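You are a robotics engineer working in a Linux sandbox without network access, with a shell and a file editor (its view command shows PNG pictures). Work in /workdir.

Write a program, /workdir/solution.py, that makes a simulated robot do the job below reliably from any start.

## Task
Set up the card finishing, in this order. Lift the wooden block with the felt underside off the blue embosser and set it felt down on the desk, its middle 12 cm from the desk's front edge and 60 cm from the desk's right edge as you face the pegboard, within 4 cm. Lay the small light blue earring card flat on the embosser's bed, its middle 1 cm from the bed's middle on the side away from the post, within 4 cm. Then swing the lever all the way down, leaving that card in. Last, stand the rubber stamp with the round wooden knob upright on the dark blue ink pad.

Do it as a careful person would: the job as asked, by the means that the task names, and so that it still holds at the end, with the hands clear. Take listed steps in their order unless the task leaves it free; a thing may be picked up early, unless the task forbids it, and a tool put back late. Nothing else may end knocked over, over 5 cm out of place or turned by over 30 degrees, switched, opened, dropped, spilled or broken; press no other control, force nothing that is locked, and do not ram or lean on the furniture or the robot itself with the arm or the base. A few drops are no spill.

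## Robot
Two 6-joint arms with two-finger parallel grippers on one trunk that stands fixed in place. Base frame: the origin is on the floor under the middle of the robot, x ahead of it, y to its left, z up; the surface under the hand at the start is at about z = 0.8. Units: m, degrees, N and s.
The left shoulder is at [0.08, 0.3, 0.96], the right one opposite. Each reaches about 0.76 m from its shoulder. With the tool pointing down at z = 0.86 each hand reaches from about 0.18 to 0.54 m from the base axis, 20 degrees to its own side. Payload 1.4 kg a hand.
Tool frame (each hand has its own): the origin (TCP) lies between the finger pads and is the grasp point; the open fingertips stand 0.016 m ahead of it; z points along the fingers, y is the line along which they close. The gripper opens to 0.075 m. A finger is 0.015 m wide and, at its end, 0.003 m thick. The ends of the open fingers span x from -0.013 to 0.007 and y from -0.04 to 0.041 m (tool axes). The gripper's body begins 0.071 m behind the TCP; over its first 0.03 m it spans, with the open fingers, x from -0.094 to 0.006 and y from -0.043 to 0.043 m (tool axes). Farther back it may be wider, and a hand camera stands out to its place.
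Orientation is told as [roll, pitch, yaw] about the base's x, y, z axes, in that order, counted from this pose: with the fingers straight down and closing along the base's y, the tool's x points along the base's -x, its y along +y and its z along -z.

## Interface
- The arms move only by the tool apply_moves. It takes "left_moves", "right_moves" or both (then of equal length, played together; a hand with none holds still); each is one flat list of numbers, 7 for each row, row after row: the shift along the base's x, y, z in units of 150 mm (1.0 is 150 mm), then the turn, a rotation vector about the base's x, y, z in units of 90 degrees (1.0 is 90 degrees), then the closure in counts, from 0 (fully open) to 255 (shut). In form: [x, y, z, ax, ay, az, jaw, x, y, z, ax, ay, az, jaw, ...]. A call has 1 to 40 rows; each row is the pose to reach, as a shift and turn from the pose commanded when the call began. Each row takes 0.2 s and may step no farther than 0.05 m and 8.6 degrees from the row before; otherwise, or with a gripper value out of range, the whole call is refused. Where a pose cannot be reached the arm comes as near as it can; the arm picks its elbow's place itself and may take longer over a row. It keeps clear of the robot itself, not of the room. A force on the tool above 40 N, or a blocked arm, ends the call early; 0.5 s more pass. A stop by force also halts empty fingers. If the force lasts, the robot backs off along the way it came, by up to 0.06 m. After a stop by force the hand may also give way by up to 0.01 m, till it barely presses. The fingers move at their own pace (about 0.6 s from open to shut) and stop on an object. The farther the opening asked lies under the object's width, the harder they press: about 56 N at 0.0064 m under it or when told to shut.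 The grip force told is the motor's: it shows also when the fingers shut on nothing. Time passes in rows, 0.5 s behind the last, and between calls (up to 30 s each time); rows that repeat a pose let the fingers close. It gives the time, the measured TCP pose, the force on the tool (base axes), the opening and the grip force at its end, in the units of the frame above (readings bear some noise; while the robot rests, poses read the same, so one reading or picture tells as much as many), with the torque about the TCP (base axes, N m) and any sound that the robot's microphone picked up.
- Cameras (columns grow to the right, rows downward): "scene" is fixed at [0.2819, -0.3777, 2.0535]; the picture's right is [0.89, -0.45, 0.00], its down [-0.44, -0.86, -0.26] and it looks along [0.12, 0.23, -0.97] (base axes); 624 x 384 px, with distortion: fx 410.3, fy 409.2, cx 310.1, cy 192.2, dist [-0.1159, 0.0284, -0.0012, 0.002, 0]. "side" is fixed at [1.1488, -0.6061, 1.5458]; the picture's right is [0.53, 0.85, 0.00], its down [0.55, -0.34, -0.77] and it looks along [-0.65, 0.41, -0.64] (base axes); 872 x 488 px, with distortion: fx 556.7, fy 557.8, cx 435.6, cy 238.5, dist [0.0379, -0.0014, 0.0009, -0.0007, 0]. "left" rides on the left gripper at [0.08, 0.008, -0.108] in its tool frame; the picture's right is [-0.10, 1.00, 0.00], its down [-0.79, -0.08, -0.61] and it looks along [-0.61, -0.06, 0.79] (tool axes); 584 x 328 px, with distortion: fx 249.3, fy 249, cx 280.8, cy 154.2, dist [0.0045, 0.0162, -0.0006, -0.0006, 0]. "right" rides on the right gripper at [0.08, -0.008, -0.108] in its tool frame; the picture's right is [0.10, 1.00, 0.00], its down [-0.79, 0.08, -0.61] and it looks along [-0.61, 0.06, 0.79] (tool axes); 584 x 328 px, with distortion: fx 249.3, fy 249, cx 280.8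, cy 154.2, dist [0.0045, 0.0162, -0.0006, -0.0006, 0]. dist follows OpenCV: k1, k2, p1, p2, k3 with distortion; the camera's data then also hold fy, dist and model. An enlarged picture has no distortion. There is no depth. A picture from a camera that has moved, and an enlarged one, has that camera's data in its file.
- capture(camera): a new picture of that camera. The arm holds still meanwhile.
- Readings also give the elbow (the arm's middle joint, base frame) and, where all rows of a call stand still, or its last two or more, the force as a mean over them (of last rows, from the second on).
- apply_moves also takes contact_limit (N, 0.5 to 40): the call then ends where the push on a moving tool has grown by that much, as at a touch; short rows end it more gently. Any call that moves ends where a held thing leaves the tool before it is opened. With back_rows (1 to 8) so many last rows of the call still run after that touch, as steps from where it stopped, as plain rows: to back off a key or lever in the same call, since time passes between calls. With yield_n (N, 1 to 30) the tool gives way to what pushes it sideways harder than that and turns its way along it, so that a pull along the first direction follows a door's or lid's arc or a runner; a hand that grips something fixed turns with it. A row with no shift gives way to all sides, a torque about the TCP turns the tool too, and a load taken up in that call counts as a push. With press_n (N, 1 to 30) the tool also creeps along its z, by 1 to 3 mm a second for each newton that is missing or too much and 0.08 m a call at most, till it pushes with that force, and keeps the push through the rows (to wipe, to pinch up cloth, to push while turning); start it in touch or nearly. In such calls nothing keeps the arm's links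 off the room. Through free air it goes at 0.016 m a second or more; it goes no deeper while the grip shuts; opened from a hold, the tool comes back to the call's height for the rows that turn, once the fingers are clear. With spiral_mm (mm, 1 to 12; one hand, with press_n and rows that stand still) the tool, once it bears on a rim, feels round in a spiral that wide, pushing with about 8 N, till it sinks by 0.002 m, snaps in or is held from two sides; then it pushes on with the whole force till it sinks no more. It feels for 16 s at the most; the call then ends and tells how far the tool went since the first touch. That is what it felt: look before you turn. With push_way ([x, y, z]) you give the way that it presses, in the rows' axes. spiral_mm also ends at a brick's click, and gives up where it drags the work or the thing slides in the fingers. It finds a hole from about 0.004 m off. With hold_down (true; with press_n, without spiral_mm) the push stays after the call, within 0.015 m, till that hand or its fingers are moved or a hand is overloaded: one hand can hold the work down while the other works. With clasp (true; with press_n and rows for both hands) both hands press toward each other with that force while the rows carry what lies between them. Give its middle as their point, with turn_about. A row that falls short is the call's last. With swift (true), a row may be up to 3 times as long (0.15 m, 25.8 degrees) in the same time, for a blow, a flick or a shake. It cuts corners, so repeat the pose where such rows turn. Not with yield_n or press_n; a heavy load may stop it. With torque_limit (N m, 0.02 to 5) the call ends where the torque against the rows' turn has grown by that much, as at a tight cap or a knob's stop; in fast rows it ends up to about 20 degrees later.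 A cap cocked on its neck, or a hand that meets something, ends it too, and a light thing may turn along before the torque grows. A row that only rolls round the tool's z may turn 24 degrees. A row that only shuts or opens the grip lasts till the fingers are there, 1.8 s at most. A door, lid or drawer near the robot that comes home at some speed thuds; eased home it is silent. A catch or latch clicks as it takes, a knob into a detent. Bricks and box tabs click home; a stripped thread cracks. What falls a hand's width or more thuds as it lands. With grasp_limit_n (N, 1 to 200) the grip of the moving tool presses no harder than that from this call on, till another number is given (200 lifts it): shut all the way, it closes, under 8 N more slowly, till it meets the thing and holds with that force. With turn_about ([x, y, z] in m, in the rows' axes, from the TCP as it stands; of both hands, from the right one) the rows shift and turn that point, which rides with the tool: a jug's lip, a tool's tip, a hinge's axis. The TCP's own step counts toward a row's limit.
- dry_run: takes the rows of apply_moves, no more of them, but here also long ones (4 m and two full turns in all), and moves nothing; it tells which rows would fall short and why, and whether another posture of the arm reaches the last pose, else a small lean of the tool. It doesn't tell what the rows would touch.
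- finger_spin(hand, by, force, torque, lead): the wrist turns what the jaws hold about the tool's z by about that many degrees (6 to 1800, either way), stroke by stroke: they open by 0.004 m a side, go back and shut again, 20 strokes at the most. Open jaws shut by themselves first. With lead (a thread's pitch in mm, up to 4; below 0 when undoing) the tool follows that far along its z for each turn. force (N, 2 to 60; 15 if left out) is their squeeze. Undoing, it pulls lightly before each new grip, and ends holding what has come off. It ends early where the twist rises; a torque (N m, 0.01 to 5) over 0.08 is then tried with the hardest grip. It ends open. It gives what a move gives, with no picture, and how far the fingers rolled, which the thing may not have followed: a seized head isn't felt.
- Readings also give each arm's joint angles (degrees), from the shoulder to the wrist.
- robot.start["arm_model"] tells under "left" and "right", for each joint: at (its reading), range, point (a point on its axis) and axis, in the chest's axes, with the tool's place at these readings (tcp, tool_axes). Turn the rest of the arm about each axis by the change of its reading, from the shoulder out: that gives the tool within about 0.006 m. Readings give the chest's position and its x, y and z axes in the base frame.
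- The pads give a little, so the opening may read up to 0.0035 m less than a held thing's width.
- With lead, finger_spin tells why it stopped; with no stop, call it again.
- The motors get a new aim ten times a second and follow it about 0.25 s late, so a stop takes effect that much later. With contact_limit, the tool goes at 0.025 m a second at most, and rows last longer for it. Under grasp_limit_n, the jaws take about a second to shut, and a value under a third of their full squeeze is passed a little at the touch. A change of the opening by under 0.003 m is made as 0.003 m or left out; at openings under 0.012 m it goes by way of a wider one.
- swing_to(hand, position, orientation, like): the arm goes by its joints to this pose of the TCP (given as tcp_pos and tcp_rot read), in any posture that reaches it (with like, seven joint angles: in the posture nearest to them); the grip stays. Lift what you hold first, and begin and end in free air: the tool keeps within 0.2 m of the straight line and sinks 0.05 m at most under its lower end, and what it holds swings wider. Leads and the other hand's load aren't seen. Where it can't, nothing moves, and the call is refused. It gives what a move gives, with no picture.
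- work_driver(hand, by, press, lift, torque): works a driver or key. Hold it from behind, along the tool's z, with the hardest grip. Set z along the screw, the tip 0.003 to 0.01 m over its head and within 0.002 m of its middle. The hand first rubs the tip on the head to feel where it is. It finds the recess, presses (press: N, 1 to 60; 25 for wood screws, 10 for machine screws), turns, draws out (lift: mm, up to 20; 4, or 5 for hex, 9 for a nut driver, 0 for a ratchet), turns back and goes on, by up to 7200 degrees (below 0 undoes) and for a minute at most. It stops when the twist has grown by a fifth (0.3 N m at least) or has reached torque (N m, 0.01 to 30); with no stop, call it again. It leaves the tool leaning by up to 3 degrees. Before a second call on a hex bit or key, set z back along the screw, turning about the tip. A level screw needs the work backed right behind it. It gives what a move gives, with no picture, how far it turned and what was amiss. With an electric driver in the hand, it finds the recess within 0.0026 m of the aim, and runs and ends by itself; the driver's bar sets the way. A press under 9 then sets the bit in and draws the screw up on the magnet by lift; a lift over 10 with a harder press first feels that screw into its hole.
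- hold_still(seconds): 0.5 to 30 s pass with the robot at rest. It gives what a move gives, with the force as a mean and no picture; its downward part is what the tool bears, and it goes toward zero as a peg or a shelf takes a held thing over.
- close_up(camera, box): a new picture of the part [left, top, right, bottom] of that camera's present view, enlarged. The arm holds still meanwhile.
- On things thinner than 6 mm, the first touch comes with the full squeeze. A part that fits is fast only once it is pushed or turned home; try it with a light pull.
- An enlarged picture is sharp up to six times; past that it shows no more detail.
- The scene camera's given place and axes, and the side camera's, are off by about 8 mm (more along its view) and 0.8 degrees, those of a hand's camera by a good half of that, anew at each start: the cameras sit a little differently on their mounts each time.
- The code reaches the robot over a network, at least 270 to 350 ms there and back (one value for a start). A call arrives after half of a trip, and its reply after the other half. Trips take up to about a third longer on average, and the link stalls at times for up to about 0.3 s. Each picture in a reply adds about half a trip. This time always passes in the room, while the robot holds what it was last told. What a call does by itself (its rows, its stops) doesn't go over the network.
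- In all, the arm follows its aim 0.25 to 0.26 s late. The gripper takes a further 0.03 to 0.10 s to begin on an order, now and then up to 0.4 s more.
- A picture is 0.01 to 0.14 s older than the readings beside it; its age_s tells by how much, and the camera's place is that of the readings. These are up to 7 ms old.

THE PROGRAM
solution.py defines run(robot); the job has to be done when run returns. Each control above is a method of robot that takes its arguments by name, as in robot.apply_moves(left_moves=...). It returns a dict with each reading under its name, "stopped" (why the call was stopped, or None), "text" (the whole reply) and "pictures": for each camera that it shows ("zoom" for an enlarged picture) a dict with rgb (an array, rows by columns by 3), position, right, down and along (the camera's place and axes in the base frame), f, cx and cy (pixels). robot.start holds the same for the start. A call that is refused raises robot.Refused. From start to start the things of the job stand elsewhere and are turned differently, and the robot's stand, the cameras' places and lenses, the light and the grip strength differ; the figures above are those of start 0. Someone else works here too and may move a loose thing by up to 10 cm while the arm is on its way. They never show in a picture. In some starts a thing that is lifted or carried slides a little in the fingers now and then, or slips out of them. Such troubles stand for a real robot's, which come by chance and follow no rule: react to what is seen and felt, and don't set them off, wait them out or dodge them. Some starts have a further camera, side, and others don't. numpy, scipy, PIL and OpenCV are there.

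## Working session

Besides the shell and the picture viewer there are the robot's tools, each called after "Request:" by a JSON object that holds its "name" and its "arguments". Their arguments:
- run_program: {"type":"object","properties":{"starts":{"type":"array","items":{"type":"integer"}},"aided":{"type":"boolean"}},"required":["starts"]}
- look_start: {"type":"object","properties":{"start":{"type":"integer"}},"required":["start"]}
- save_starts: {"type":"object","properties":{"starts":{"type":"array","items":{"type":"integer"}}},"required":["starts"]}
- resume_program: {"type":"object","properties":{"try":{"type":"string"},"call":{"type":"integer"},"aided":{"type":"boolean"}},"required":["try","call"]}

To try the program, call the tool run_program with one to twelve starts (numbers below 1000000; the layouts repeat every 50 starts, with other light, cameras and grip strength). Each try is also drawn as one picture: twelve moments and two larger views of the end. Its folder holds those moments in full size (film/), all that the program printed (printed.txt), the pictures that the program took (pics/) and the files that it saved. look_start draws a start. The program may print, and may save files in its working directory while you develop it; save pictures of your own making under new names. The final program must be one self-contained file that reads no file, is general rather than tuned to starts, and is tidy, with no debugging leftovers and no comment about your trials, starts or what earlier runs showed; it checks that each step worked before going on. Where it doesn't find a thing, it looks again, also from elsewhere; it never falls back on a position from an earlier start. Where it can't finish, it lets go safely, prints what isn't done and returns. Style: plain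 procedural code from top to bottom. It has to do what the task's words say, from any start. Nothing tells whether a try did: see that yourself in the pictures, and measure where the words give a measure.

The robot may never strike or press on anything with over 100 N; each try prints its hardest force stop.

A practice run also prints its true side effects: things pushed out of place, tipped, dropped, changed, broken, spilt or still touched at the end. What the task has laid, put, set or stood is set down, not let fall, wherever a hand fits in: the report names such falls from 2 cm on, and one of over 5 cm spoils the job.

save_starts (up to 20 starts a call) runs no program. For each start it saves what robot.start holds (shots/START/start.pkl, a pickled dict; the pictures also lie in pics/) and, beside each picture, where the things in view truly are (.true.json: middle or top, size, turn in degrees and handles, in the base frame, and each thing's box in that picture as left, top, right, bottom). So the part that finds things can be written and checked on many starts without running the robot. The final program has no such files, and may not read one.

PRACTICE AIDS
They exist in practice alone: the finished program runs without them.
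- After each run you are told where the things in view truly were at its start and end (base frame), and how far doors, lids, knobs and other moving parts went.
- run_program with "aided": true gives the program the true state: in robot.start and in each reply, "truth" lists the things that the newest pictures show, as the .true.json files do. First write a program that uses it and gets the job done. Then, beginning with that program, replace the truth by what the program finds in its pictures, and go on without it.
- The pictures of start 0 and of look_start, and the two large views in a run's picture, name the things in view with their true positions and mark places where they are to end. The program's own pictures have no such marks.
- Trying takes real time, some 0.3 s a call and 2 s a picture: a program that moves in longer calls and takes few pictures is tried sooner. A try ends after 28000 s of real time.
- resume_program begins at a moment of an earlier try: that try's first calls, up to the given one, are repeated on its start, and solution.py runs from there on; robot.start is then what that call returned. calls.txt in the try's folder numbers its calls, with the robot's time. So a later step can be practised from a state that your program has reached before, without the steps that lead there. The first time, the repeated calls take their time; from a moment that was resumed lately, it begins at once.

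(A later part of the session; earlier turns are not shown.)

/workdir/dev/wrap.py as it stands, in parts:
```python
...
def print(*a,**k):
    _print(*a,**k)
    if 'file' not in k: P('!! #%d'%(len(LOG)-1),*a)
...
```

Request:
{"name": "run_program", "arguments": {"starts": [40,41,42,43,44,45,46,47,48,49], "aided": false}}

```text
start 40: the program ran to its end; ended at 490 s after 197 calls; force stops 0; side effects: none; picture: runs/076_start40/film.png
truly, at the start (base frame, m): felt wiping block middle [0.495, 0.005, 0.829], turned -90.0 degrees; desk front top [0.43, 0.0, 0.8], turned -90.0 degrees; earring card middle [0.481, -0.229, 0.8], turned 100.0 degrees; embosser bed top [0.51, 0.05, 0.812], turned -90.0 degrees; embosser lever middle [0.534, 0.05, 0.88], turned to -0.0 degrees (shut 0.0, open 45.0); rubber stamp middle [0.492, 0.201, 0.839], turned -143.0 degrees; ink pad middle [0.358, 0.13, 0.807], turned -11.0 degrees; red jar lid middle [0.615, 0.29, 0.867], turned -90.0 degrees; red bead jar middle [0.615, 0.29, 0.835], turned -90.0 degrees; blue jar lid middle [0.615, 0.365, 0.867], turned -90.0 degrees; blue bead jar middle [0.615, 0.365, 0.835], turned -90.0 degrees; white jar lid middle [0.615, 0.44, 0.867], turned -90.0 degrees; white bead jar middle [0.615, 0.44, 0.835], turned -90.0 degrees; index card middle [0.615, -0.47, 0.801], turned -90.0 degrees; card embosser middle [0.515, 0.05, 0.821], turned -90.0 degrees; bangle middle [0.62, 0.53, 0.803], turned -90.0 degrees
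truly, at the end (base frame, m): felt wiping block middle [0.407, -0.199, 0.817], turned -92.0 degrees; desk front top [0.43, 0.0, 0.8], turned -90.0 degrees; earring card middle [0.498, 0.051, 0.812], turned 129.0 degrees; embosser bed top [0.51, 0.05, 0.812], turned -90.0 degrees; embosser lever middle [0.534, 0.05, 0.88], turned to -0.0 degrees (shut 0.0, open 45.0); rubber stamp middle [0.355, 0.13, 0.854], turned 173.0 degrees; ink pad middle [0.358, 0.13, 0.807], turned -11.0 degrees
truly, parts that move: embosser lever turns from 0 (shut) to 45 (open) degrees: -0 at the start, -0 to 43.6 on the way, -0 at the end; right top drawer slides from 0 (shut) to 360 (open) mm: 0 at the start, 0 to 0 on the way, 0 at the end; wide shallow drawer slides from 0 (shut) to 360 (open) mm: 0 at the start, 0 to 0 on the way, 0 at the end; counter plus key slides from 0 (shut) to 2 (open) mm: -0 at the start, -0 to -0 on the way, -0 at the end; mirror light key slides from 0 (shut) to 2 (open) mm: -0 at the start, -0 to -0 on the way, -0 at the end; mirror head turns from 0 (shut) to 35 (open) degrees: 0 at the start, 0 to 0 on the way, 0 at the end; right middle drawer slides from 0 (shut) to 360 (open) mm: 0 at the start, 0 to 0 on the way, 0 at the end; tare key slides from 0 (shut) to 2 (open) mm: -0 at the start, -0 to -0 on the way, -0 at the end
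All done.

start 41: the program ran to its end; ended at 522 s after 209 calls; force stops 0; side effects: none; picture: runs/076_start41/film.png
truly, at the start (base frame, m): felt wiping block middle [0.545, 0.005, 0.829], turned -90.0 degrees; desk front top [0.48, 0.0, 0.8], turned -90.0 degrees; earring card middle [0.424, -0.062, 0.8], turned 29.0 degrees; embosser bed top [0.56, 0.05, 0.812], turned -90.0 degrees; embosser lever middle [0.584, 0.05, 0.88], turned to -0.0 degrees (shut 0.0, open 45.0); rubber stamp middle [0.554, 0.198, 0.839], turned -82.0 degrees; ink pad middle [0.412, 0.285, 0.807], turned 158.0 degrees; red jar lid middle [0.665, 0.29, 0.867], turned -90.0 degrees; red bead jar middle [0.665, 0.29, 0.835], turned -90.0 degrees; blue jar lid middle [0.665, 0.365, 0.867], turned -90.0 degrees; blue bead jar middle [0.665, 0.365, 0.835], turned -90.0 degrees; white jar lid middle [0.665, 0.44, 0.867], turned -90.0 degrees; white bead jar middle [0.665, 0.44, 0.835], turned -90.0 degrees; card embosser middle [0.565, 0.05, 0.821], turned -90.0 degrees; index card middle [0.665, -0.47, 0.801], turned -90.0 degrees; bangle middle [0.67, 0.53, 0.803], turned -90.0 degrees
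truly, at the end (base frame, m): felt wiping block middle [0.462, -0.2, 0.817], turned -90.0 degrees; desk front top [0.48, 0.0, 0.8], turned -90.0 degrees; earring card middle [0.549, 0.052, 0.812], turned 43.0 degrees; embosser bed top [0.56, 0.05, 0.812], turned -90.0 degrees; embosser lever middle [0.584, 0.05, 0.88], turned to -0.0 degrees (shut 0.0, open 45.0); rubber stamp middle [0.413, 0.285, 0.854], turned -27.0 degrees; ink pad middle [0.412, 0.285, 0.807], turned 158.0 degrees
truly, parts that move: embosser lever turns from 0 (shut) to 45 (open) degrees: -0 at the start, -0 to 43.5 on the way, -0 at the end; right top drawer slides from 0 (shut) to 360 (open) mm: 0 at the start, 0 to 0 on the way, 0 at the end; wide shallow drawer slides from 0 (shut) to 360 (open) mm: 0 at the start, 0 to 0 on the way, 0 at the end; mirror light key slides from 0 (shut) to 2 (open) mm: -0 at the start, -0 to -0 on the way, -0 at the end; mirror head turns from 0 (shut) to 35 (open) degrees: 0 at the start, 0 to 0 on the way, 0 at the end; right middle drawer slides from 0 (shut) to 360 (open) mm: 0 at the start, 0 to 0 on the way, 0 at the end; counter zero key slides from 0 (shut) to 2 (open) mm: -0 at the start, -0 to -0 on the way, -0 at the end; counter plus key slides from 0 (shut) to 2 (open) mm: -0 at the start, -0 to -0 on the way, -0 at the end
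All done.

start 42: the program ran to its end; ended at 495 s after 203 calls; force stops 0; side effects: none; picture: runs/076_start42/film.png
truly, at the start (base frame, m): felt wiping block middle [0.495, -0.045, 0.829], turned -90.0 degrees; desk front top [0.43, -0.05, 0.8], turned -90.0 degrees; earring card middle [0.52, -0.241, 0.8], turned 28.0 degrees; embosser bed top [0.51, 0.0, 0.812], turned -90.0 degrees; embosser lever middle [0.534, 0.0, 0.88], turned to -0.0 degrees (shut 0.0, open 45.0); rubber stamp middle [0.493, 0.244, 0.839], turned -128.0 degrees; ink pad middle [0.383, 0.256, 0.807], turned 142.0 degrees; blue jar lid middle [0.615, 0.315, 0.867], turned -90.0 degrees; blue bead jar middle [0.615, 0.315, 0.835], turned -90.0 degrees; red jar lid middle [0.615, 0.24, 0.867], turned -90.0 degrees; red bead jar middle [0.615, 0.24, 0.835], turned -90.0 degrees; white jar lid middle [0.615, 0.39, 0.867], turned -90.0 degrees; white bead jar middle [0.615, 0.39, 0.835], turned -90.0 degrees; bangle middle [0.62, 0.48, 0.803], turned -90.0 degrees; index card middle [0.615, -0.52, 0.801], turned -90.0 degrees; card embosser middle [0.515, 0.0, 0.821], turned -90.0 degrees
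truly, at the end (base frame, m): felt wiping block middle [0.41, -0.253, 0.817], turned -90.0 degrees; desk front top [0.43, -0.05, 0.8], turned -90.0 degrees; earring card middle [0.497, 0.001, 0.812], turned 51.0 degrees; embosser bed top [0.51, 0.0, 0.812], turned -90.0 degrees; embosser lever middle [0.534, 0.0, 0.88], turned to -0.0 degrees (shut 0.0, open 45.0); rubber stamp middle [0.382, 0.252, 0.854], turned 148.0 degrees; ink pad middle [0.383, 0.256, 0.807], turned 142.0 degrees
truly, parts that move: embosser lever turns from 0 (shut) to 45 (open) degrees: -0 at the start, -0 to 43.6 on the way, -0 at the end; wide shallow drawer slides from 0 (shut) to 360 (open) mm: 0 at the start, 0 to 0 on the way, 0 at the end; tare key slides from 0 (shut) to 2 (open) mm: -0 at the start, -0 to -0 on the way, -0 at the end; right top drawer slides from 0 (shut) to 360 (open) mm: 0 at the start, 0 to 0 on the way, 0 at the end; mirror head turns from 0 (shut) to 35 (open) degrees: 0 at the start, 0 to 0 on the way, 0 at the end; right middle drawer slides from 0 (shut) to 360 (open) mm: 0 at the start, 0 to 0 on the way, 0 at the end; counter plus key slides from 0 (shut) to 2 (open) mm: -0 at the start, -0 to -0 on the way, -0 at the end; counter zero key slides from 0 (shut) to 2 (open) mm: -0 at the start, -0 to -0 on the way, -0 at the end
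All done.

start 43: the program ran to its end; ended at 611 s after 272 calls; force stops 0; side effects: none; picture: runs/076_start43/film.png
truly, at the start (base frame, m): felt wiping block middle [0.545, -0.045, 0.829], turned -90.0 degrees; desk front top [0.48, -0.05, 0.8], turned -90.0 degrees; earring card middle [0.544, -0.134, 0.8], turned -81.0 degrees; embosser bed top [0.56, 0.0, 0.812], turned -90.0 degrees; embosser lever middle [0.584, 0.0, 0.88], turned to -0.0 degrees (shut 0.0, open 45.0); rubber stamp middle [0.528, 0.306, 0.839], turned 78.0 degrees; ink pad middle [0.399, 0.233, 0.807], turned -42.0 degrees; blue jar lid middle [0.665, 0.315, 0.867], turned -90.0 degrees; blue bead jar middle [0.665, 0.315, 0.835], turned -90.0 degrees; red jar lid middle [0.665, 0.24, 0.867], turned -90.0 degrees; red bead jar middle [0.665, 0.24, 0.835], turned -90.0 degrees; white jar lid middle [0.665, 0.39, 0.867], turned -90.0 degrees; white bead jar middle [0.665, 0.39, 0.835], turned -90.0 degrees; bangle middle [0.67, 0.48, 0.803], turned -90.0 degrees; card embosser middle [0.565, 0.0, 0.821], turned -90.0 degrees; wide shallow drawer middle [0.543, -0.039, 0.698], slid to 0.0 (shut 0.0, open 0.36)
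truly, at the end (base frame, m): felt wiping block middle [0.458, -0.254, 0.817], turned -90.0 degrees; desk front top [0.48, -0.05, 0.8], turned -90.0 degrees; earring card middle [0.546, 0.0, 0.812], turned -55.0 degrees; embosser bed top [0.56, 0.0, 0.812], turned -90.0 degrees; embosser lever middle [0.584, 0.0, 0.88], turned to -0.0 degrees (shut 0.0, open 45.0); rubber stamp middle [0.397, 0.231, 0.854], turned 134.0 degrees; ink pad middle [0.399, 0.233, 0.807], turned -42.0 degrees
truly, parts that move: embosser lever turns from 0 (shut) to 45 (open) degrees: -0 at the start, -0 to 43.7 on the way, -0 at the end; wide shallow drawer slides from 0 (shut) to 360 (open) mm: 0 at the start, 0 to 0 on the way, 0 at the end; right top drawer slides from 0 (shut) to 360 (open) mm: 0 at the start, 0 to 0 on the way, 0 at the end; mirror light key slides from 0 (shut) to 2 (open) mm: -0 at the start, -0 to -0 on the way, -0 at the end; mirror head turns from 0 (shut) to 35 (open) degrees: 0 at the start, 0 to 0 on the way, 0 at the end; tare key slides from 0 (shut) to 2 (open) mm: -0 at the start, -0 to -0 on the way, -0 at the end; counter plus key slides from 0 (shut) to 2 (open) mm: -0 at the start, -0 to -0 on the way, -0 at the end; right middle drawer slides from 0 (shut) to 360 (open) mm: 0 at the start, 0 to 0 on the way, 0 at the end
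get_card_ready: no sight of the card
get_card_ready: no sight of the card
All done.

start 44: the program ran to its end; ended at 497 s after 213 calls; force stops 0; side effects: none; picture: runs/076_start44/film.png
truly, at the start (base frame, m): felt wiping block middle [0.495, -0.095, 0.829], turned -90.0 degrees; desk front top [0.43, -0.1, 0.8], turned -90.0 degrees; earring card middle [0.5, -0.203, 0.8], turned -75.0 degrees; embosser bed top [0.51, -0.05, 0.812], turned -90.0 degrees; embosser lever middle [0.534, -0.05, 0.88], turned to -0.0 degrees (shut 0.0, open 45.0); rubber stamp middle [0.393, 0.078, 0.839], turned -103.0 degrees; ink pad middle [0.478, 0.219, 0.807], turned 178.0 degrees; blue jar lid middle [0.615, 0.265, 0.867], turned -90.0 degrees; white jar lid middle [0.615, 0.34, 0.867], turned -90.0 degrees; blue bead jar middle [0.615, 0.265, 0.835], turned -90.0 degrees; white bead jar middle [0.615, 0.34, 0.835], turned -90.0 degrees; red jar lid middle [0.615, 0.19, 0.867], turned -90.0 degrees; red bead jar middle [0.615, 0.19, 0.835], turned -90.0 degrees; bangle middle [0.62, 0.43, 0.803], turned -90.0 degrees; card embosser middle [0.515, -0.05, 0.821], turned -90.0 degrees; wide shallow drawer middle [0.493, -0.089, 0.698], slid to 0.0 (shut 0.0, open 0.36)
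truly, at the end (base frame, m): felt wiping block middle [0.4, -0.306, 0.817], turned -90.0 degrees; desk front top [0.43, -0.1, 0.8], turned -90.0 degrees; earring card middle [0.488, -0.052, 0.812], turned -46.0 degrees; embosser bed top [0.506, -0.05, 0.812], turned -90.0 degrees; embosser lever middle [0.53, -0.049, 0.88], turned to -0.0 degrees (shut 0.0, open 45.0); rubber stamp middle [0.473, 0.22, 0.854], turned -177.0 degrees; ink pad middle [0.478, 0.219, 0.807], turned 178.0 degrees
truly, parts that move: embosser lever turns from 0 (shut) to 45 (open) degrees: -0 at the start, -0 to 43.9 on the way, -0 at the end; wide shallow drawer slides from 0 (shut) to 360 (open) mm: 0 at the start, 0 to 0 on the way, 0 at the end; right top drawer slides from 0 (shut) to 360 (open) mm: 0 at the start, 0 to 0 on the way, 0 at the end; tare key slides from 0 (shut) to 2 (open) mm: -0 at the start, -0 to -0 on the way, -0 at the end; mirror light key slides from 0 (shut) to 2 (open) mm: -0 at the start, -0 to -0 on the way, -0 at the end; mirror head turns from 0 (shut) to 35 (open) degrees: 0 at the start, 0 to 0 on the way, 0 at the end; counter plus key slides from 0 (shut) to 2 (open) mm: -0 at the start, -0 to -0 on the way, -0 at the end; right middle drawer slides from 0 (shut) to 360 (open) mm: 0 at the start, 0 to 0 on the way, 0 at the end
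All done.

start 45: the program ran to its end; ended at 493 s after 199 calls; force stops 0; side effects: none; picture: runs/076_start45/film.png
truly, at the start (base frame, m): felt wiping block middle [0.495, -0.045, 0.829], turned -90.0 degrees; desk front top [0.43, -0.05, 0.8], turned -90.0 degrees; earring card middle [0.349, -0.045, 0.8], turned 139.0 degrees; embosser bed top [0.51, 0.0, 0.812], turned -90.0 degrees; embosser lever middle [0.534, 0.0, 0.88], turned to -0.0 degrees (shut 0.0, open 45.0); rubber stamp middle [0.521, 0.122, 0.839], turned -156.0 degrees; ink pad middle [0.409, 0.263, 0.807], turned -93.0 degrees; blue jar lid middle [0.615, 0.315, 0.867], turned -90.0 degrees; blue bead jar middle [0.615, 0.315, 0.835], turned -90.0 degrees; red jar lid middle [0.615, 0.24, 0.867], turned -90.0 degrees; red bead jar middle [0.615, 0.24, 0.835], turned -90.0 degrees; white jar lid middle [0.615, 0.39, 0.867], turned -90.0 degrees; white bead jar middle [0.615, 0.39, 0.835], turned -90.0 degrees; bangle middle [0.62, 0.48, 0.803], turned -90.0 degrees; index card middle [0.615, -0.52, 0.801], turned -90.0 degrees; card embosser middle [0.515, 0.0, 0.821], turned -90.0 degrees
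truly, at the end (base frame, m): felt wiping block middle [0.412, -0.255, 0.817], turned -91.0 degrees; desk front top [0.43, -0.05, 0.8], turned -90.0 degrees; earring card middle [0.504, 0.003, 0.812], turned 172.0 degrees; embosser bed top [0.51, 0.0, 0.812], turned -90.0 degrees; embosser lever middle [0.534, 0.0, 0.88], turned to -0.0 degrees (shut 0.0, open 45.0); rubber stamp middle [0.404, 0.261, 0.854], turned -94.0 degrees; ink pad middle [0.409, 0.263, 0.807], turned -93.0 degrees
truly, parts that move: embosser lever turns from 0 (shut) to 45 (open) degrees: -0 at the start, -0 to 43.9 on the way, -0 at the end; wide shallow drawer slides from 0 (shut) to 360 (open) mm: 0 at the start, 0 to 0 on the way, 0 at the end; right top drawer slides from 0 (shut) to 360 (open) mm: 0 at the start, 0 to 0 on the way, 0 at the end; tare key slides from 0 (shut) to 2 (open) mm: -0 at the start, -0 to -0 on the way, -0 at the end; mirror head turns from 0 (shut) to 35 (open) degrees: 0 at the start, 0 to 0 on the way, 0 at the end; right middle drawer slides from 0 (shut) to 360 (open) mm: 0 at the start, 0 to 0 on the way, 0 at the end; counter plus key slides from 0 (shut) to 2 (open) mm: -0 at the start, -0 to -0 on the way, -0 at the end; counter zero key slides from 0 (shut) to 2 (open) mm: -0 at the start, -0 to -0 on the way, -0 at the end
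All done.

start 46: the program ran to its end; ended at 498 s after 203 calls; force stops 0; side effects: none; picture: runs/076_start46/film.png
truly, at the start (base frame, m): felt wiping block middle [0.495, -0.045, 0.829], turned -90.0 degrees; desk front top [0.43, -0.05, 0.8], turned -90.0 degrees; earring card middle [0.488, -0.136, 0.8], turned 175.0 degrees; embosser bed top [0.51, 0.0, 0.812], turned -90.0 degrees; embosser lever middle [0.534, 0.0, 0.88], turned to -0.0 degrees (shut 0.0, open 45.0); rubber stamp middle [0.515, 0.25, 0.839], turned -50.0 degrees; ink pad middle [0.381, 0.11, 0.807], turned 112.0 degrees; blue jar lid middle [0.615, 0.315, 0.867], turned -90.0 degrees; red jar lid middle [0.615, 0.24, 0.867], turned -90.0 degrees; blue bead jar middle [0.615, 0.315, 0.835], turned -90.0 degrees; red bead jar middle [0.615, 0.24, 0.835], turned -90.0 degrees; white jar lid middle [0.615, 0.39, 0.867], turned -90.0 degrees; white bead jar middle [0.615, 0.39, 0.835], turned -90.0 degrees; index card middle [0.615, -0.52, 0.801], turned -90.0 degrees; card embosser middle [0.515, 0.0, 0.821], turned -90.0 degrees; wide shallow drawer middle [0.493, -0.039, 0.698], slid to 0.0 (shut 0.0, open 0.36)
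truly, at the end (base frame, m): felt wiping block middle [0.41, -0.251, 0.817], turned -91.0 degrees; desk front top [0.43, -0.05, 0.8], turned -90.0 degrees; earring card middle [0.504, 0.001, 0.812], turned -148.0 degrees; embosser bed top [0.51, 0.0, 0.812], turned -90.0 degrees; embosser lever middle [0.534, 0.0, 0.88], turned to -0.0 degrees (shut 0.0, open 45.0); rubber stamp middle [0.378, 0.111, 0.854], turned -71.0 degrees; ink pad middle [0.381, 0.11, 0.807], turned 112.0 degrees
truly, parts that move: embosser lever turns from 0 (shut) to 45 (open) degrees: -0 at the start, -0 to 43.5 on the way, -0 at the end; wide shallow drawer slides from 0 (shut) to 360 (open) mm: 0 at the start, 0 to 0 on the way, 0 at the end; right top drawer slides from 0 (shut) to 360 (open) mm: 0 at the start, 0 to 0 on the way, 0 at the end; tare key slides from 0 (shut) to 2 (open) mm: -0 at the start, -0 to -0 on the way, -0 at the end; mirror light key slides from 0 (shut) to 2 (open) mm: -0 at the start, -0 to -0 on the way, -0 at the end; mirror head turns from 0 (shut) to 35 (open) degrees: 0 at the start, 0 to 0 on the way, 0 at the end; right middle drawer slides from 0 (shut) to 360 (open) mm: 0 at the start, 0 to 0 on the way, 0 at the end; counter plus key slides from 0 (shut) to 2 (open) mm: -0 at the start, -0 to -0 on the way, -0 at the end
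All done.

start 47: the program ran to its end; ended at 556 s after 228 calls; force stops 0; side effects: none; picture: runs/076_start47/film.png
truly, at the start (base frame, m): felt wiping block middle [0.445, -0.095, 0.829], turned -90.0 degrees; desk front top [0.38, -0.1, 0.8], turned -90.0 degrees; earring card middle [0.455, -0.265, 0.8], turned -55.0 degrees; embosser bed top [0.46, -0.05, 0.812], turned -90.0 degrees; embosser lever middle [0.484, -0.05, 0.88], turned to -0.0 degrees (shut 0.0, open 45.0); rubber stamp middle [0.371, 0.182, 0.839], turned 24.0 degrees; ink pad middle [0.316, 0.024, 0.807], turned -88.0 degrees; blue jar lid middle [0.565, 0.265, 0.867], turned -90.0 degrees; white jar lid middle [0.565, 0.34, 0.867], turned -90.0 degrees; blue bead jar middle [0.565, 0.265, 0.835], turned -90.0 degrees; white bead jar middle [0.565, 0.34, 0.835], turned -90.0 degrees; red jar lid middle [0.565, 0.19, 0.867], turned -90.0 degrees; red bead jar middle [0.565, 0.19, 0.835], turned -90.0 degrees; bangle middle [0.57, 0.43, 0.803], turned -90.0 degrees; card embosser middle [0.465, -0.05, 0.821], turned -90.0 degrees; wide shallow drawer middle [0.443, -0.089, 0.698], slid to 0.0 (shut 0.0, open 0.36)
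truly, at the end (base frame, m): felt wiping block middle [0.36, -0.304, 0.817], turned -101.0 degrees; desk front top [0.38, -0.1, 0.8], turned -90.0 degrees; earring card middle [0.444, -0.048, 0.812], turned -35.0 degrees; embosser bed top [0.46, -0.05, 0.812], turned -90.0 degrees; embosser lever middle [0.484, -0.05, 0.88], turned to -0.0 degrees (shut 0.0, open 45.0); rubber stamp middle [0.318, 0.024, 0.854], turned 95.0 degrees; ink pad middle [0.316, 0.024, 0.807], turned -88.0 degrees
truly, parts that move: embosser lever turns from 0 (shut) to 45 (open) degrees: -0 at the start, -0 to 43.9 on the way, -0 at the end; wide shallow drawer slides from 0 (shut) to 360 (open) mm: 0 at the start, 0 to 0 on the way, 0 at the end; tare key slides from 0 (shut) to 2 (open) mm: -0 at the start, -0 to -0 on the way, -0 at the end; right top drawer slides from 0 (shut) to 360 (open) mm: 0 at the start, 0 to 0 on the way, 0 at the end; counter plus key slides from 0 (shut) to 2 (open) mm: -0 at the start, -0 to -0 on the way, -0 at the end; mirror light key slides from 0 (shut) to 2 (open) mm: -0 at the start, -0 to -0 on the way, -0 at the end; mirror head turns from 0 (shut) to 35 (open) degrees: 0 at the start, 0 to 0 on the way, 0 at the end; counter zero key slides from 0 (shut) to 2 (open) mm: -0 at the start, -0 to -0 on the way, -0 at the end
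move_block: stopped in row 9 (right hand): the held thing left the tool; the commanded pose is now the measured one
All done.

start 48: the program ran to its end; ended at 495 s after 204 calls; force stops 0; side effects: none; picture: runs/076_start48/film.png
truly, at the start (base frame, m): felt wiping block middle [0.545, -0.095, 0.829], turned -90.0 degrees; desk front top [0.48, -0.1, 0.8], turned -90.0 degrees; earring card middle [0.534, -0.182, 0.8], turned 170.0 degrees; embosser bed top [0.56, -0.05, 0.812], turned -90.0 degrees; embosser lever middle [0.584, -0.05, 0.88], turned to -0.0 degrees (shut 0.0, open 45.0); rubber stamp middle [0.545, 0.249, 0.839], turned -164.0 degrees; ink pad middle [0.378, 0.221, 0.807], turned 61.0 degrees; blue jar lid middle [0.665, 0.265, 0.867], turned -90.0 degrees; white jar lid middle [0.665, 0.34, 0.867], turned -90.0 degrees; blue bead jar middle [0.665, 0.265, 0.835], turned -90.0 degrees; white bead jar middle [0.665, 0.34, 0.835], turned -90.0 degrees; red jar lid middle [0.665, 0.19, 0.867], turned -90.0 degrees; red bead jar middle [0.665, 0.19, 0.835], turned -90.0 degrees; bangle middle [0.67, 0.43, 0.803], turned -90.0 degrees; card embosser middle [0.565, -0.05, 0.821], turned -90.0 degrees; wide shallow drawer middle [0.543, -0.089, 0.698], slid to 0.0 (shut 0.0, open 0.36)
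truly, at the end (base frame, m): felt wiping block middle [0.461, -0.296, 0.817], turned -91.0 degrees; desk front top [0.48, -0.1, 0.8], turned -90.0 degrees; earring card middle [0.554, -0.049, 0.812], turned -162.0 degrees; embosser bed top [0.56, -0.05, 0.812], turned -90.0 degrees; embosser lever middle [0.584, -0.05, 0.88], turned to -0.0 degrees (shut 0.0, open 45.0); rubber stamp middle [0.374, 0.22, 0.854], turned -116.0 degrees; ink pad middle [0.378, 0.221, 0.807], turned 61.0 degrees
truly, parts that move: embosser lever turns from 0 (shut) to 45 (open) degrees: -0 at the start, -0 to 43.7 on the way, -0 at the end; wide shallow drawer slides from 0 (shut) to 360 (open) mm: 0 at the start, 0 to 0 on the way, 0 at the end; mirror head turns from 0 (shut) to 35 (open) degrees: 0 at the start, 0 to 0 on the way, 0 at the end; right top drawer slides from 0 (shut) to 360 (open) mm: 0 at the start, 0 to 0 on the way, 0 at the end; right middle drawer slides from 0 (shut) to 360 (open) mm: 0 at the start, 0 to 0 on the way, 0 at the end; tare key slides from 0 (shut) to 2 (open) mm: -0 at the start, -0 to -0 on the way, -0 at the end; counter plus key slides from 0 (shut) to 2 (open) mm: -0 at the start, -0 to -0 on the way, -0 at the end; counter zero key slides from 0 (shut) to 2 (open) mm: -0 at the start, -0 to -0 on the way, -0 at the end
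All done.

start 49: the program ran to its end; ended at 589 s after 246 calls; force stops 0; side effects: none; picture: runs/076_start49/film.png
truly, at the start (base frame, m): felt wiping block middle [0.545, -0.095, 0.829], turned -90.0 degrees; desk front top [0.48, -0.1, 0.8], turned -90.0 degrees; earring card middle [0.428, -0.125, 0.8], turned -109.0 degrees; embosser bed top [0.56, -0.05, 0.812], turned -90.0 degrees; embosser lever middle [0.584, -0.05, 0.88], turned to -0.0 degrees (shut 0.0, open 45.0); rubber stamp middle [0.575, 0.222, 0.839], turned 108.0 degrees; ink pad middle [0.46, 0.142, 0.807], turned -176.0 degrees; blue jar lid middle [0.665, 0.265, 0.867], turned -90.0 degrees; white jar lid middle [0.665, 0.34, 0.867], turned -90.0 degrees; blue bead jar middle [0.665, 0.265, 0.835], turned -90.0 degrees; white bead jar middle [0.665, 0.34, 0.835], turned -90.0 degrees; red jar lid middle [0.665, 0.19, 0.867], turned -90.0 degrees; red bead jar middle [0.665, 0.19, 0.835], turned -90.0 degrees; bangle middle [0.67, 0.43, 0.803], turned -90.0 degrees; card embosser middle [0.565, -0.05, 0.821], turned -90.0 degrees; wide shallow drawer middle [0.543, -0.089, 0.698], slid to 0.0 (shut 0.0, open 0.36)
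truly, at the end (base frame, m): felt wiping block middle [0.457, -0.306, 0.817], turned -88.0 degrees; desk front top [0.48, -0.1, 0.8], turned -90.0 degrees; earring card middle [0.554, -0.047, 0.812], turned -90.0 degrees; embosser bed top [0.56, -0.05, 0.812], turned -90.0 degrees; embosser lever middle [0.584, -0.05, 0.88], turned to -0.0 degrees (shut 0.0, open 45.0); rubber stamp middle [0.458, 0.141, 0.854], turned -179.0 degrees; ink pad middle [0.46, 0.142, 0.807], turned -176.0 degrees
truly, parts that move: embosser lever turns from 0 (shut) to 45 (open) degrees: -0 at the start, -0 to 43.6 on the way, -0 at the end; wide shallow drawer slides from 0 (shut) to 360 (open) mm: 0 at the start, 0 to 0 on the way, 0 at the end; right top drawer slides from 0 (shut) to 360 (open) mm: 0 at the start, 0 to 0 on the way, 0 at the end; mirror head turns from 0 (shut) to 35 (open) degrees: 0 at the start, 0 to 0 on the way, 0 at the end; right middle drawer slides from 0 (shut) to 360 (open) mm: 0 at the start, 0 to 0 on the way, 0 at the end; tare key slides from 0 (shut) to 2 (open) mm: -0 at the start, -0 to -0 on the way, -0 at the end; counter plus key slides from 0 (shut) to 2 (open) mm: -0 at the start, -0 to -0 on the way, -0 at the end; counter zero key slides from 0 (shut) to 2 (open) mm: -0 at the start, -0 to -0 on the way, -0 at the end
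get_card_ready: no sight of the card
All done.
```

View /workdir/runs/076_start47/film.png

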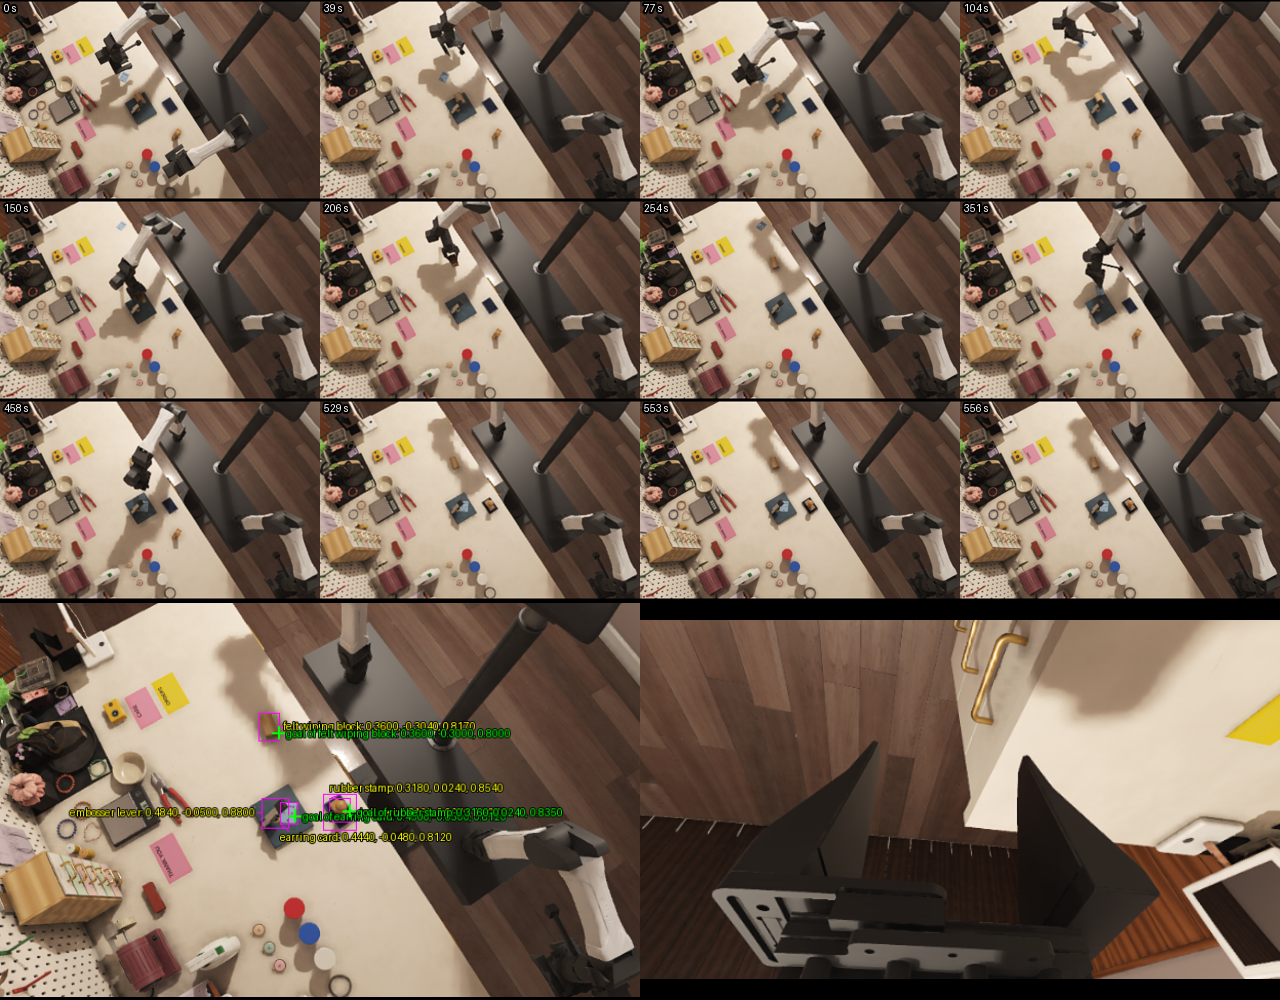

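View /workdir/runs/076_start43/film.png

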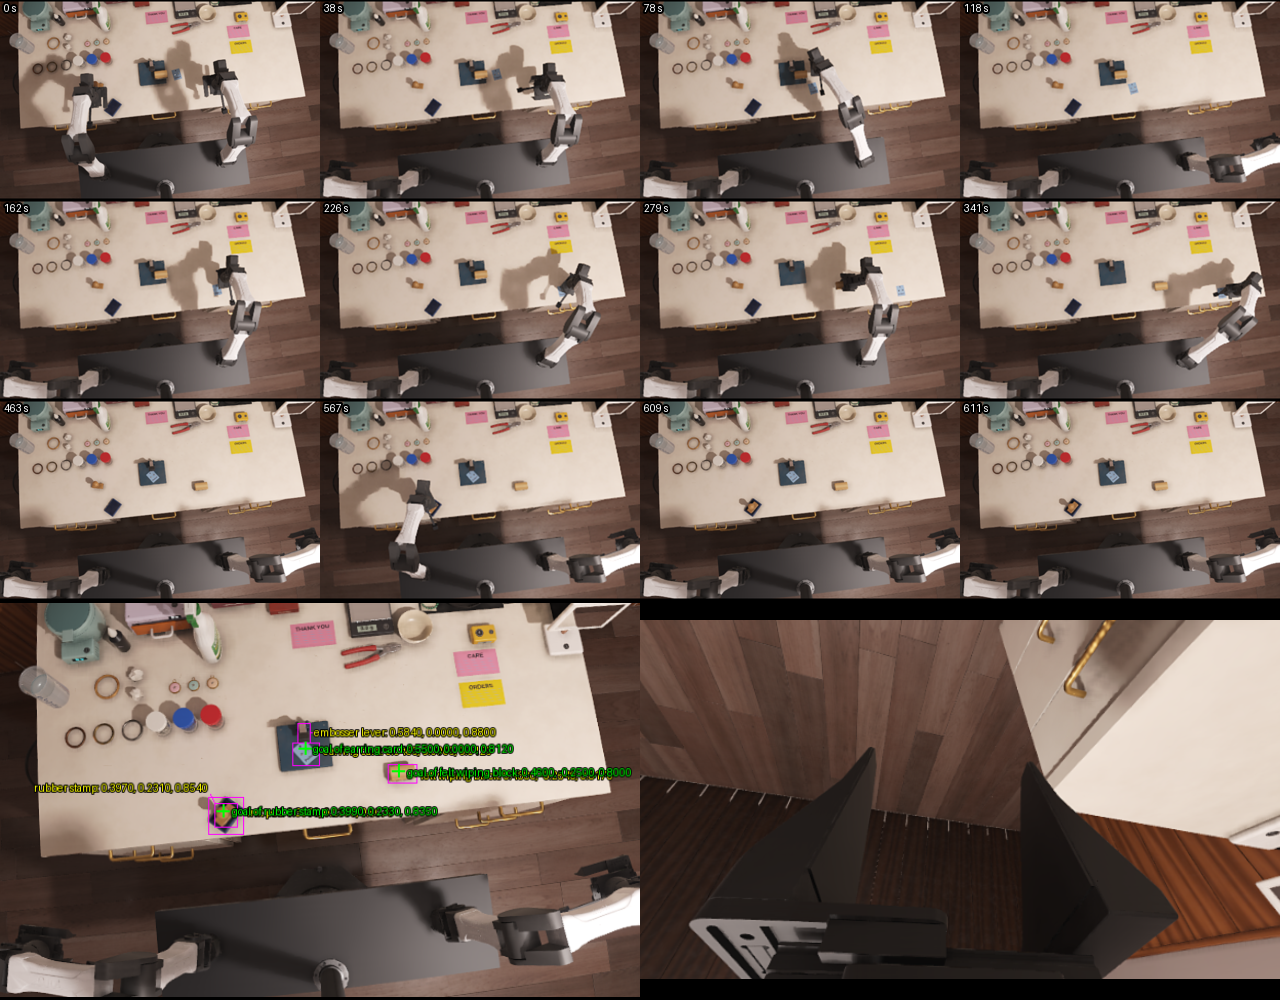

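```bash
cd /workdir && md5sum solution.py && python3 - <<'E'
import numpy as np
# start: desk front top, block, bed top, card, pad, stamp (true places at the end)
R={40:[(.43,0),(.407,-.199),(.51,.05),(.498,.051),(.358,.13),(.355,.13)],41:[(.48,0),(.462,-.2),(.56,.05),(.549,.052),(.412,.285),(.413,.285)],
42:[(.43,-.05),(.41,-.253),(.51,0),(.497,.001),(.383,.256),(.382,.252)],43:[(.48,-.05),(.458,-.254),(.56,0),(.546,0),(.399,.233),(.397,.231)],
44:[(.43,-.1),(.4,-.306),(.506,-.05),(.488,-.052),(.478,.219),(.473,.22)],45:[(.43,-.05),(.412,-.255),(.51,0),(.504,.003),(.409,.263),(.404,.261)],
46:[(.43,-.05),(.41,-.251),(.51,0),(.504,.001),(.381,.11),(.378,.111)],47:[(.38,-.1),(.36,-.304),(.46,-.05),(.444,-.048),(.316,.024),(.318,.024)],
48:[(.48,-.1),(.461,-.296),(.56,-.05),(.554,-.049),(.378,.221),(.374,.22)],49:[(.48,-.1),(.457,-.306),(.56,-.05),(.554,-.047),(.46,.142),(.458,.141)]}
for s,v in R.items():
    d,b,e,c,p,t=np.array(v); n=lambda x:round(np.linalg.norm(x)*1e3)
    print(s,'block',n(b-d+[.02,.2]),'card',n(c-e+[.01,0]),'stamp',n(t-p))
E
ls runs/076_start43/pics | head -30 | tr '\n' ' '
```

```text
1fb65b3ca5ece6e0d604702d435ef677  solution.py
40 block 3 card 2 stamp 3
41 block 2 card 2 stamp 1
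42 block 3 card 3 stamp 4
43 block 4 card 4 stamp 3
44 block 12 card 8 stamp 5
45 block 5 card 5 stamp 5
46 block 1 card 4 stamp 3
47 block 4 card 6 stamp 2
48 block 4 card 4 stamp 4
49 block 7 card 5 stamp 2
000_left.json 000_left.png 000_right.json 000_right.png 000_scene.json 000_scene.png 000_side.json 000_side.png 009_scene.json 009_scene.png 010_scene.json 010_scene.png 015_right.json 015_right.png 019_right.json 019_right.png 023_right.json 023_right.png 030_scene.json 030_scene.png 035_right.json 035_right.png 055_right.json 055_right.png 056_zoom.json 056_zoom.png 057_right.json 057_right.png 058_zoom.json 058_zoom.png 
```

```bash
cd /workdir && python3 - <<'E'
import glob,json,cv2,numpy as np
for f in ('a_head','c_vision'): exec(open(f'src/{f}.py').read())
fs=sorted(glob.glob('runs/076_start47/pics/*_right.png')); out=[]
for f in fs:
    n=int(f.split('/')[-1][:3])
    if 45<n<100: out.append((n,cv2.imread(f)))
print([n for n,_ in out])
ims=[cv2.resize(i,(480,270)) for _,i in out[:5]]
s=cv2.imread(sorted(glob.glob('runs/076_start47/pics/*_scene.png'))[-1])
ims.append(cv2.resize((255*(s[90:225,190:430]/255.)**.7).astype(np.uint8),(480,270),interpolation=cv2.INTER_CUBIC))
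while len(ims)<6: ims.append(ims[-1]*0)
cv2.imwrite('dev/m1.png',np.vstack([np.hstack(ims[:3]),np.hstack(ims[3:])]))
E
```

```text
[49, 60, 71, 74, 96, 98]
```

View /workdir/dev/m1.png

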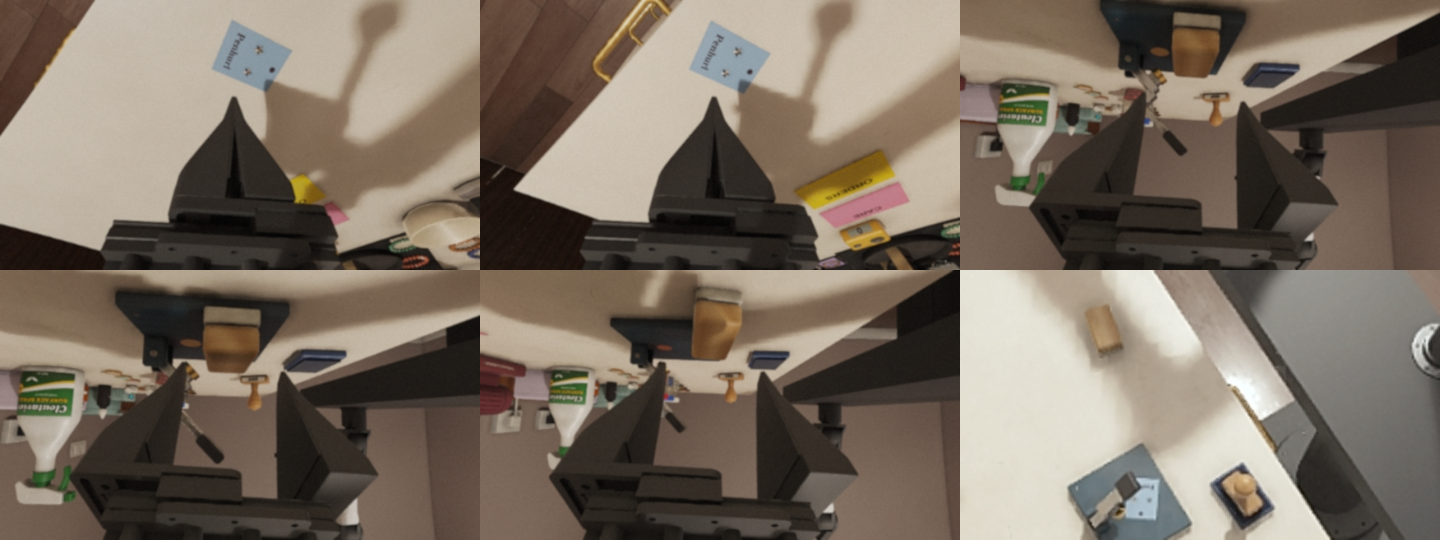

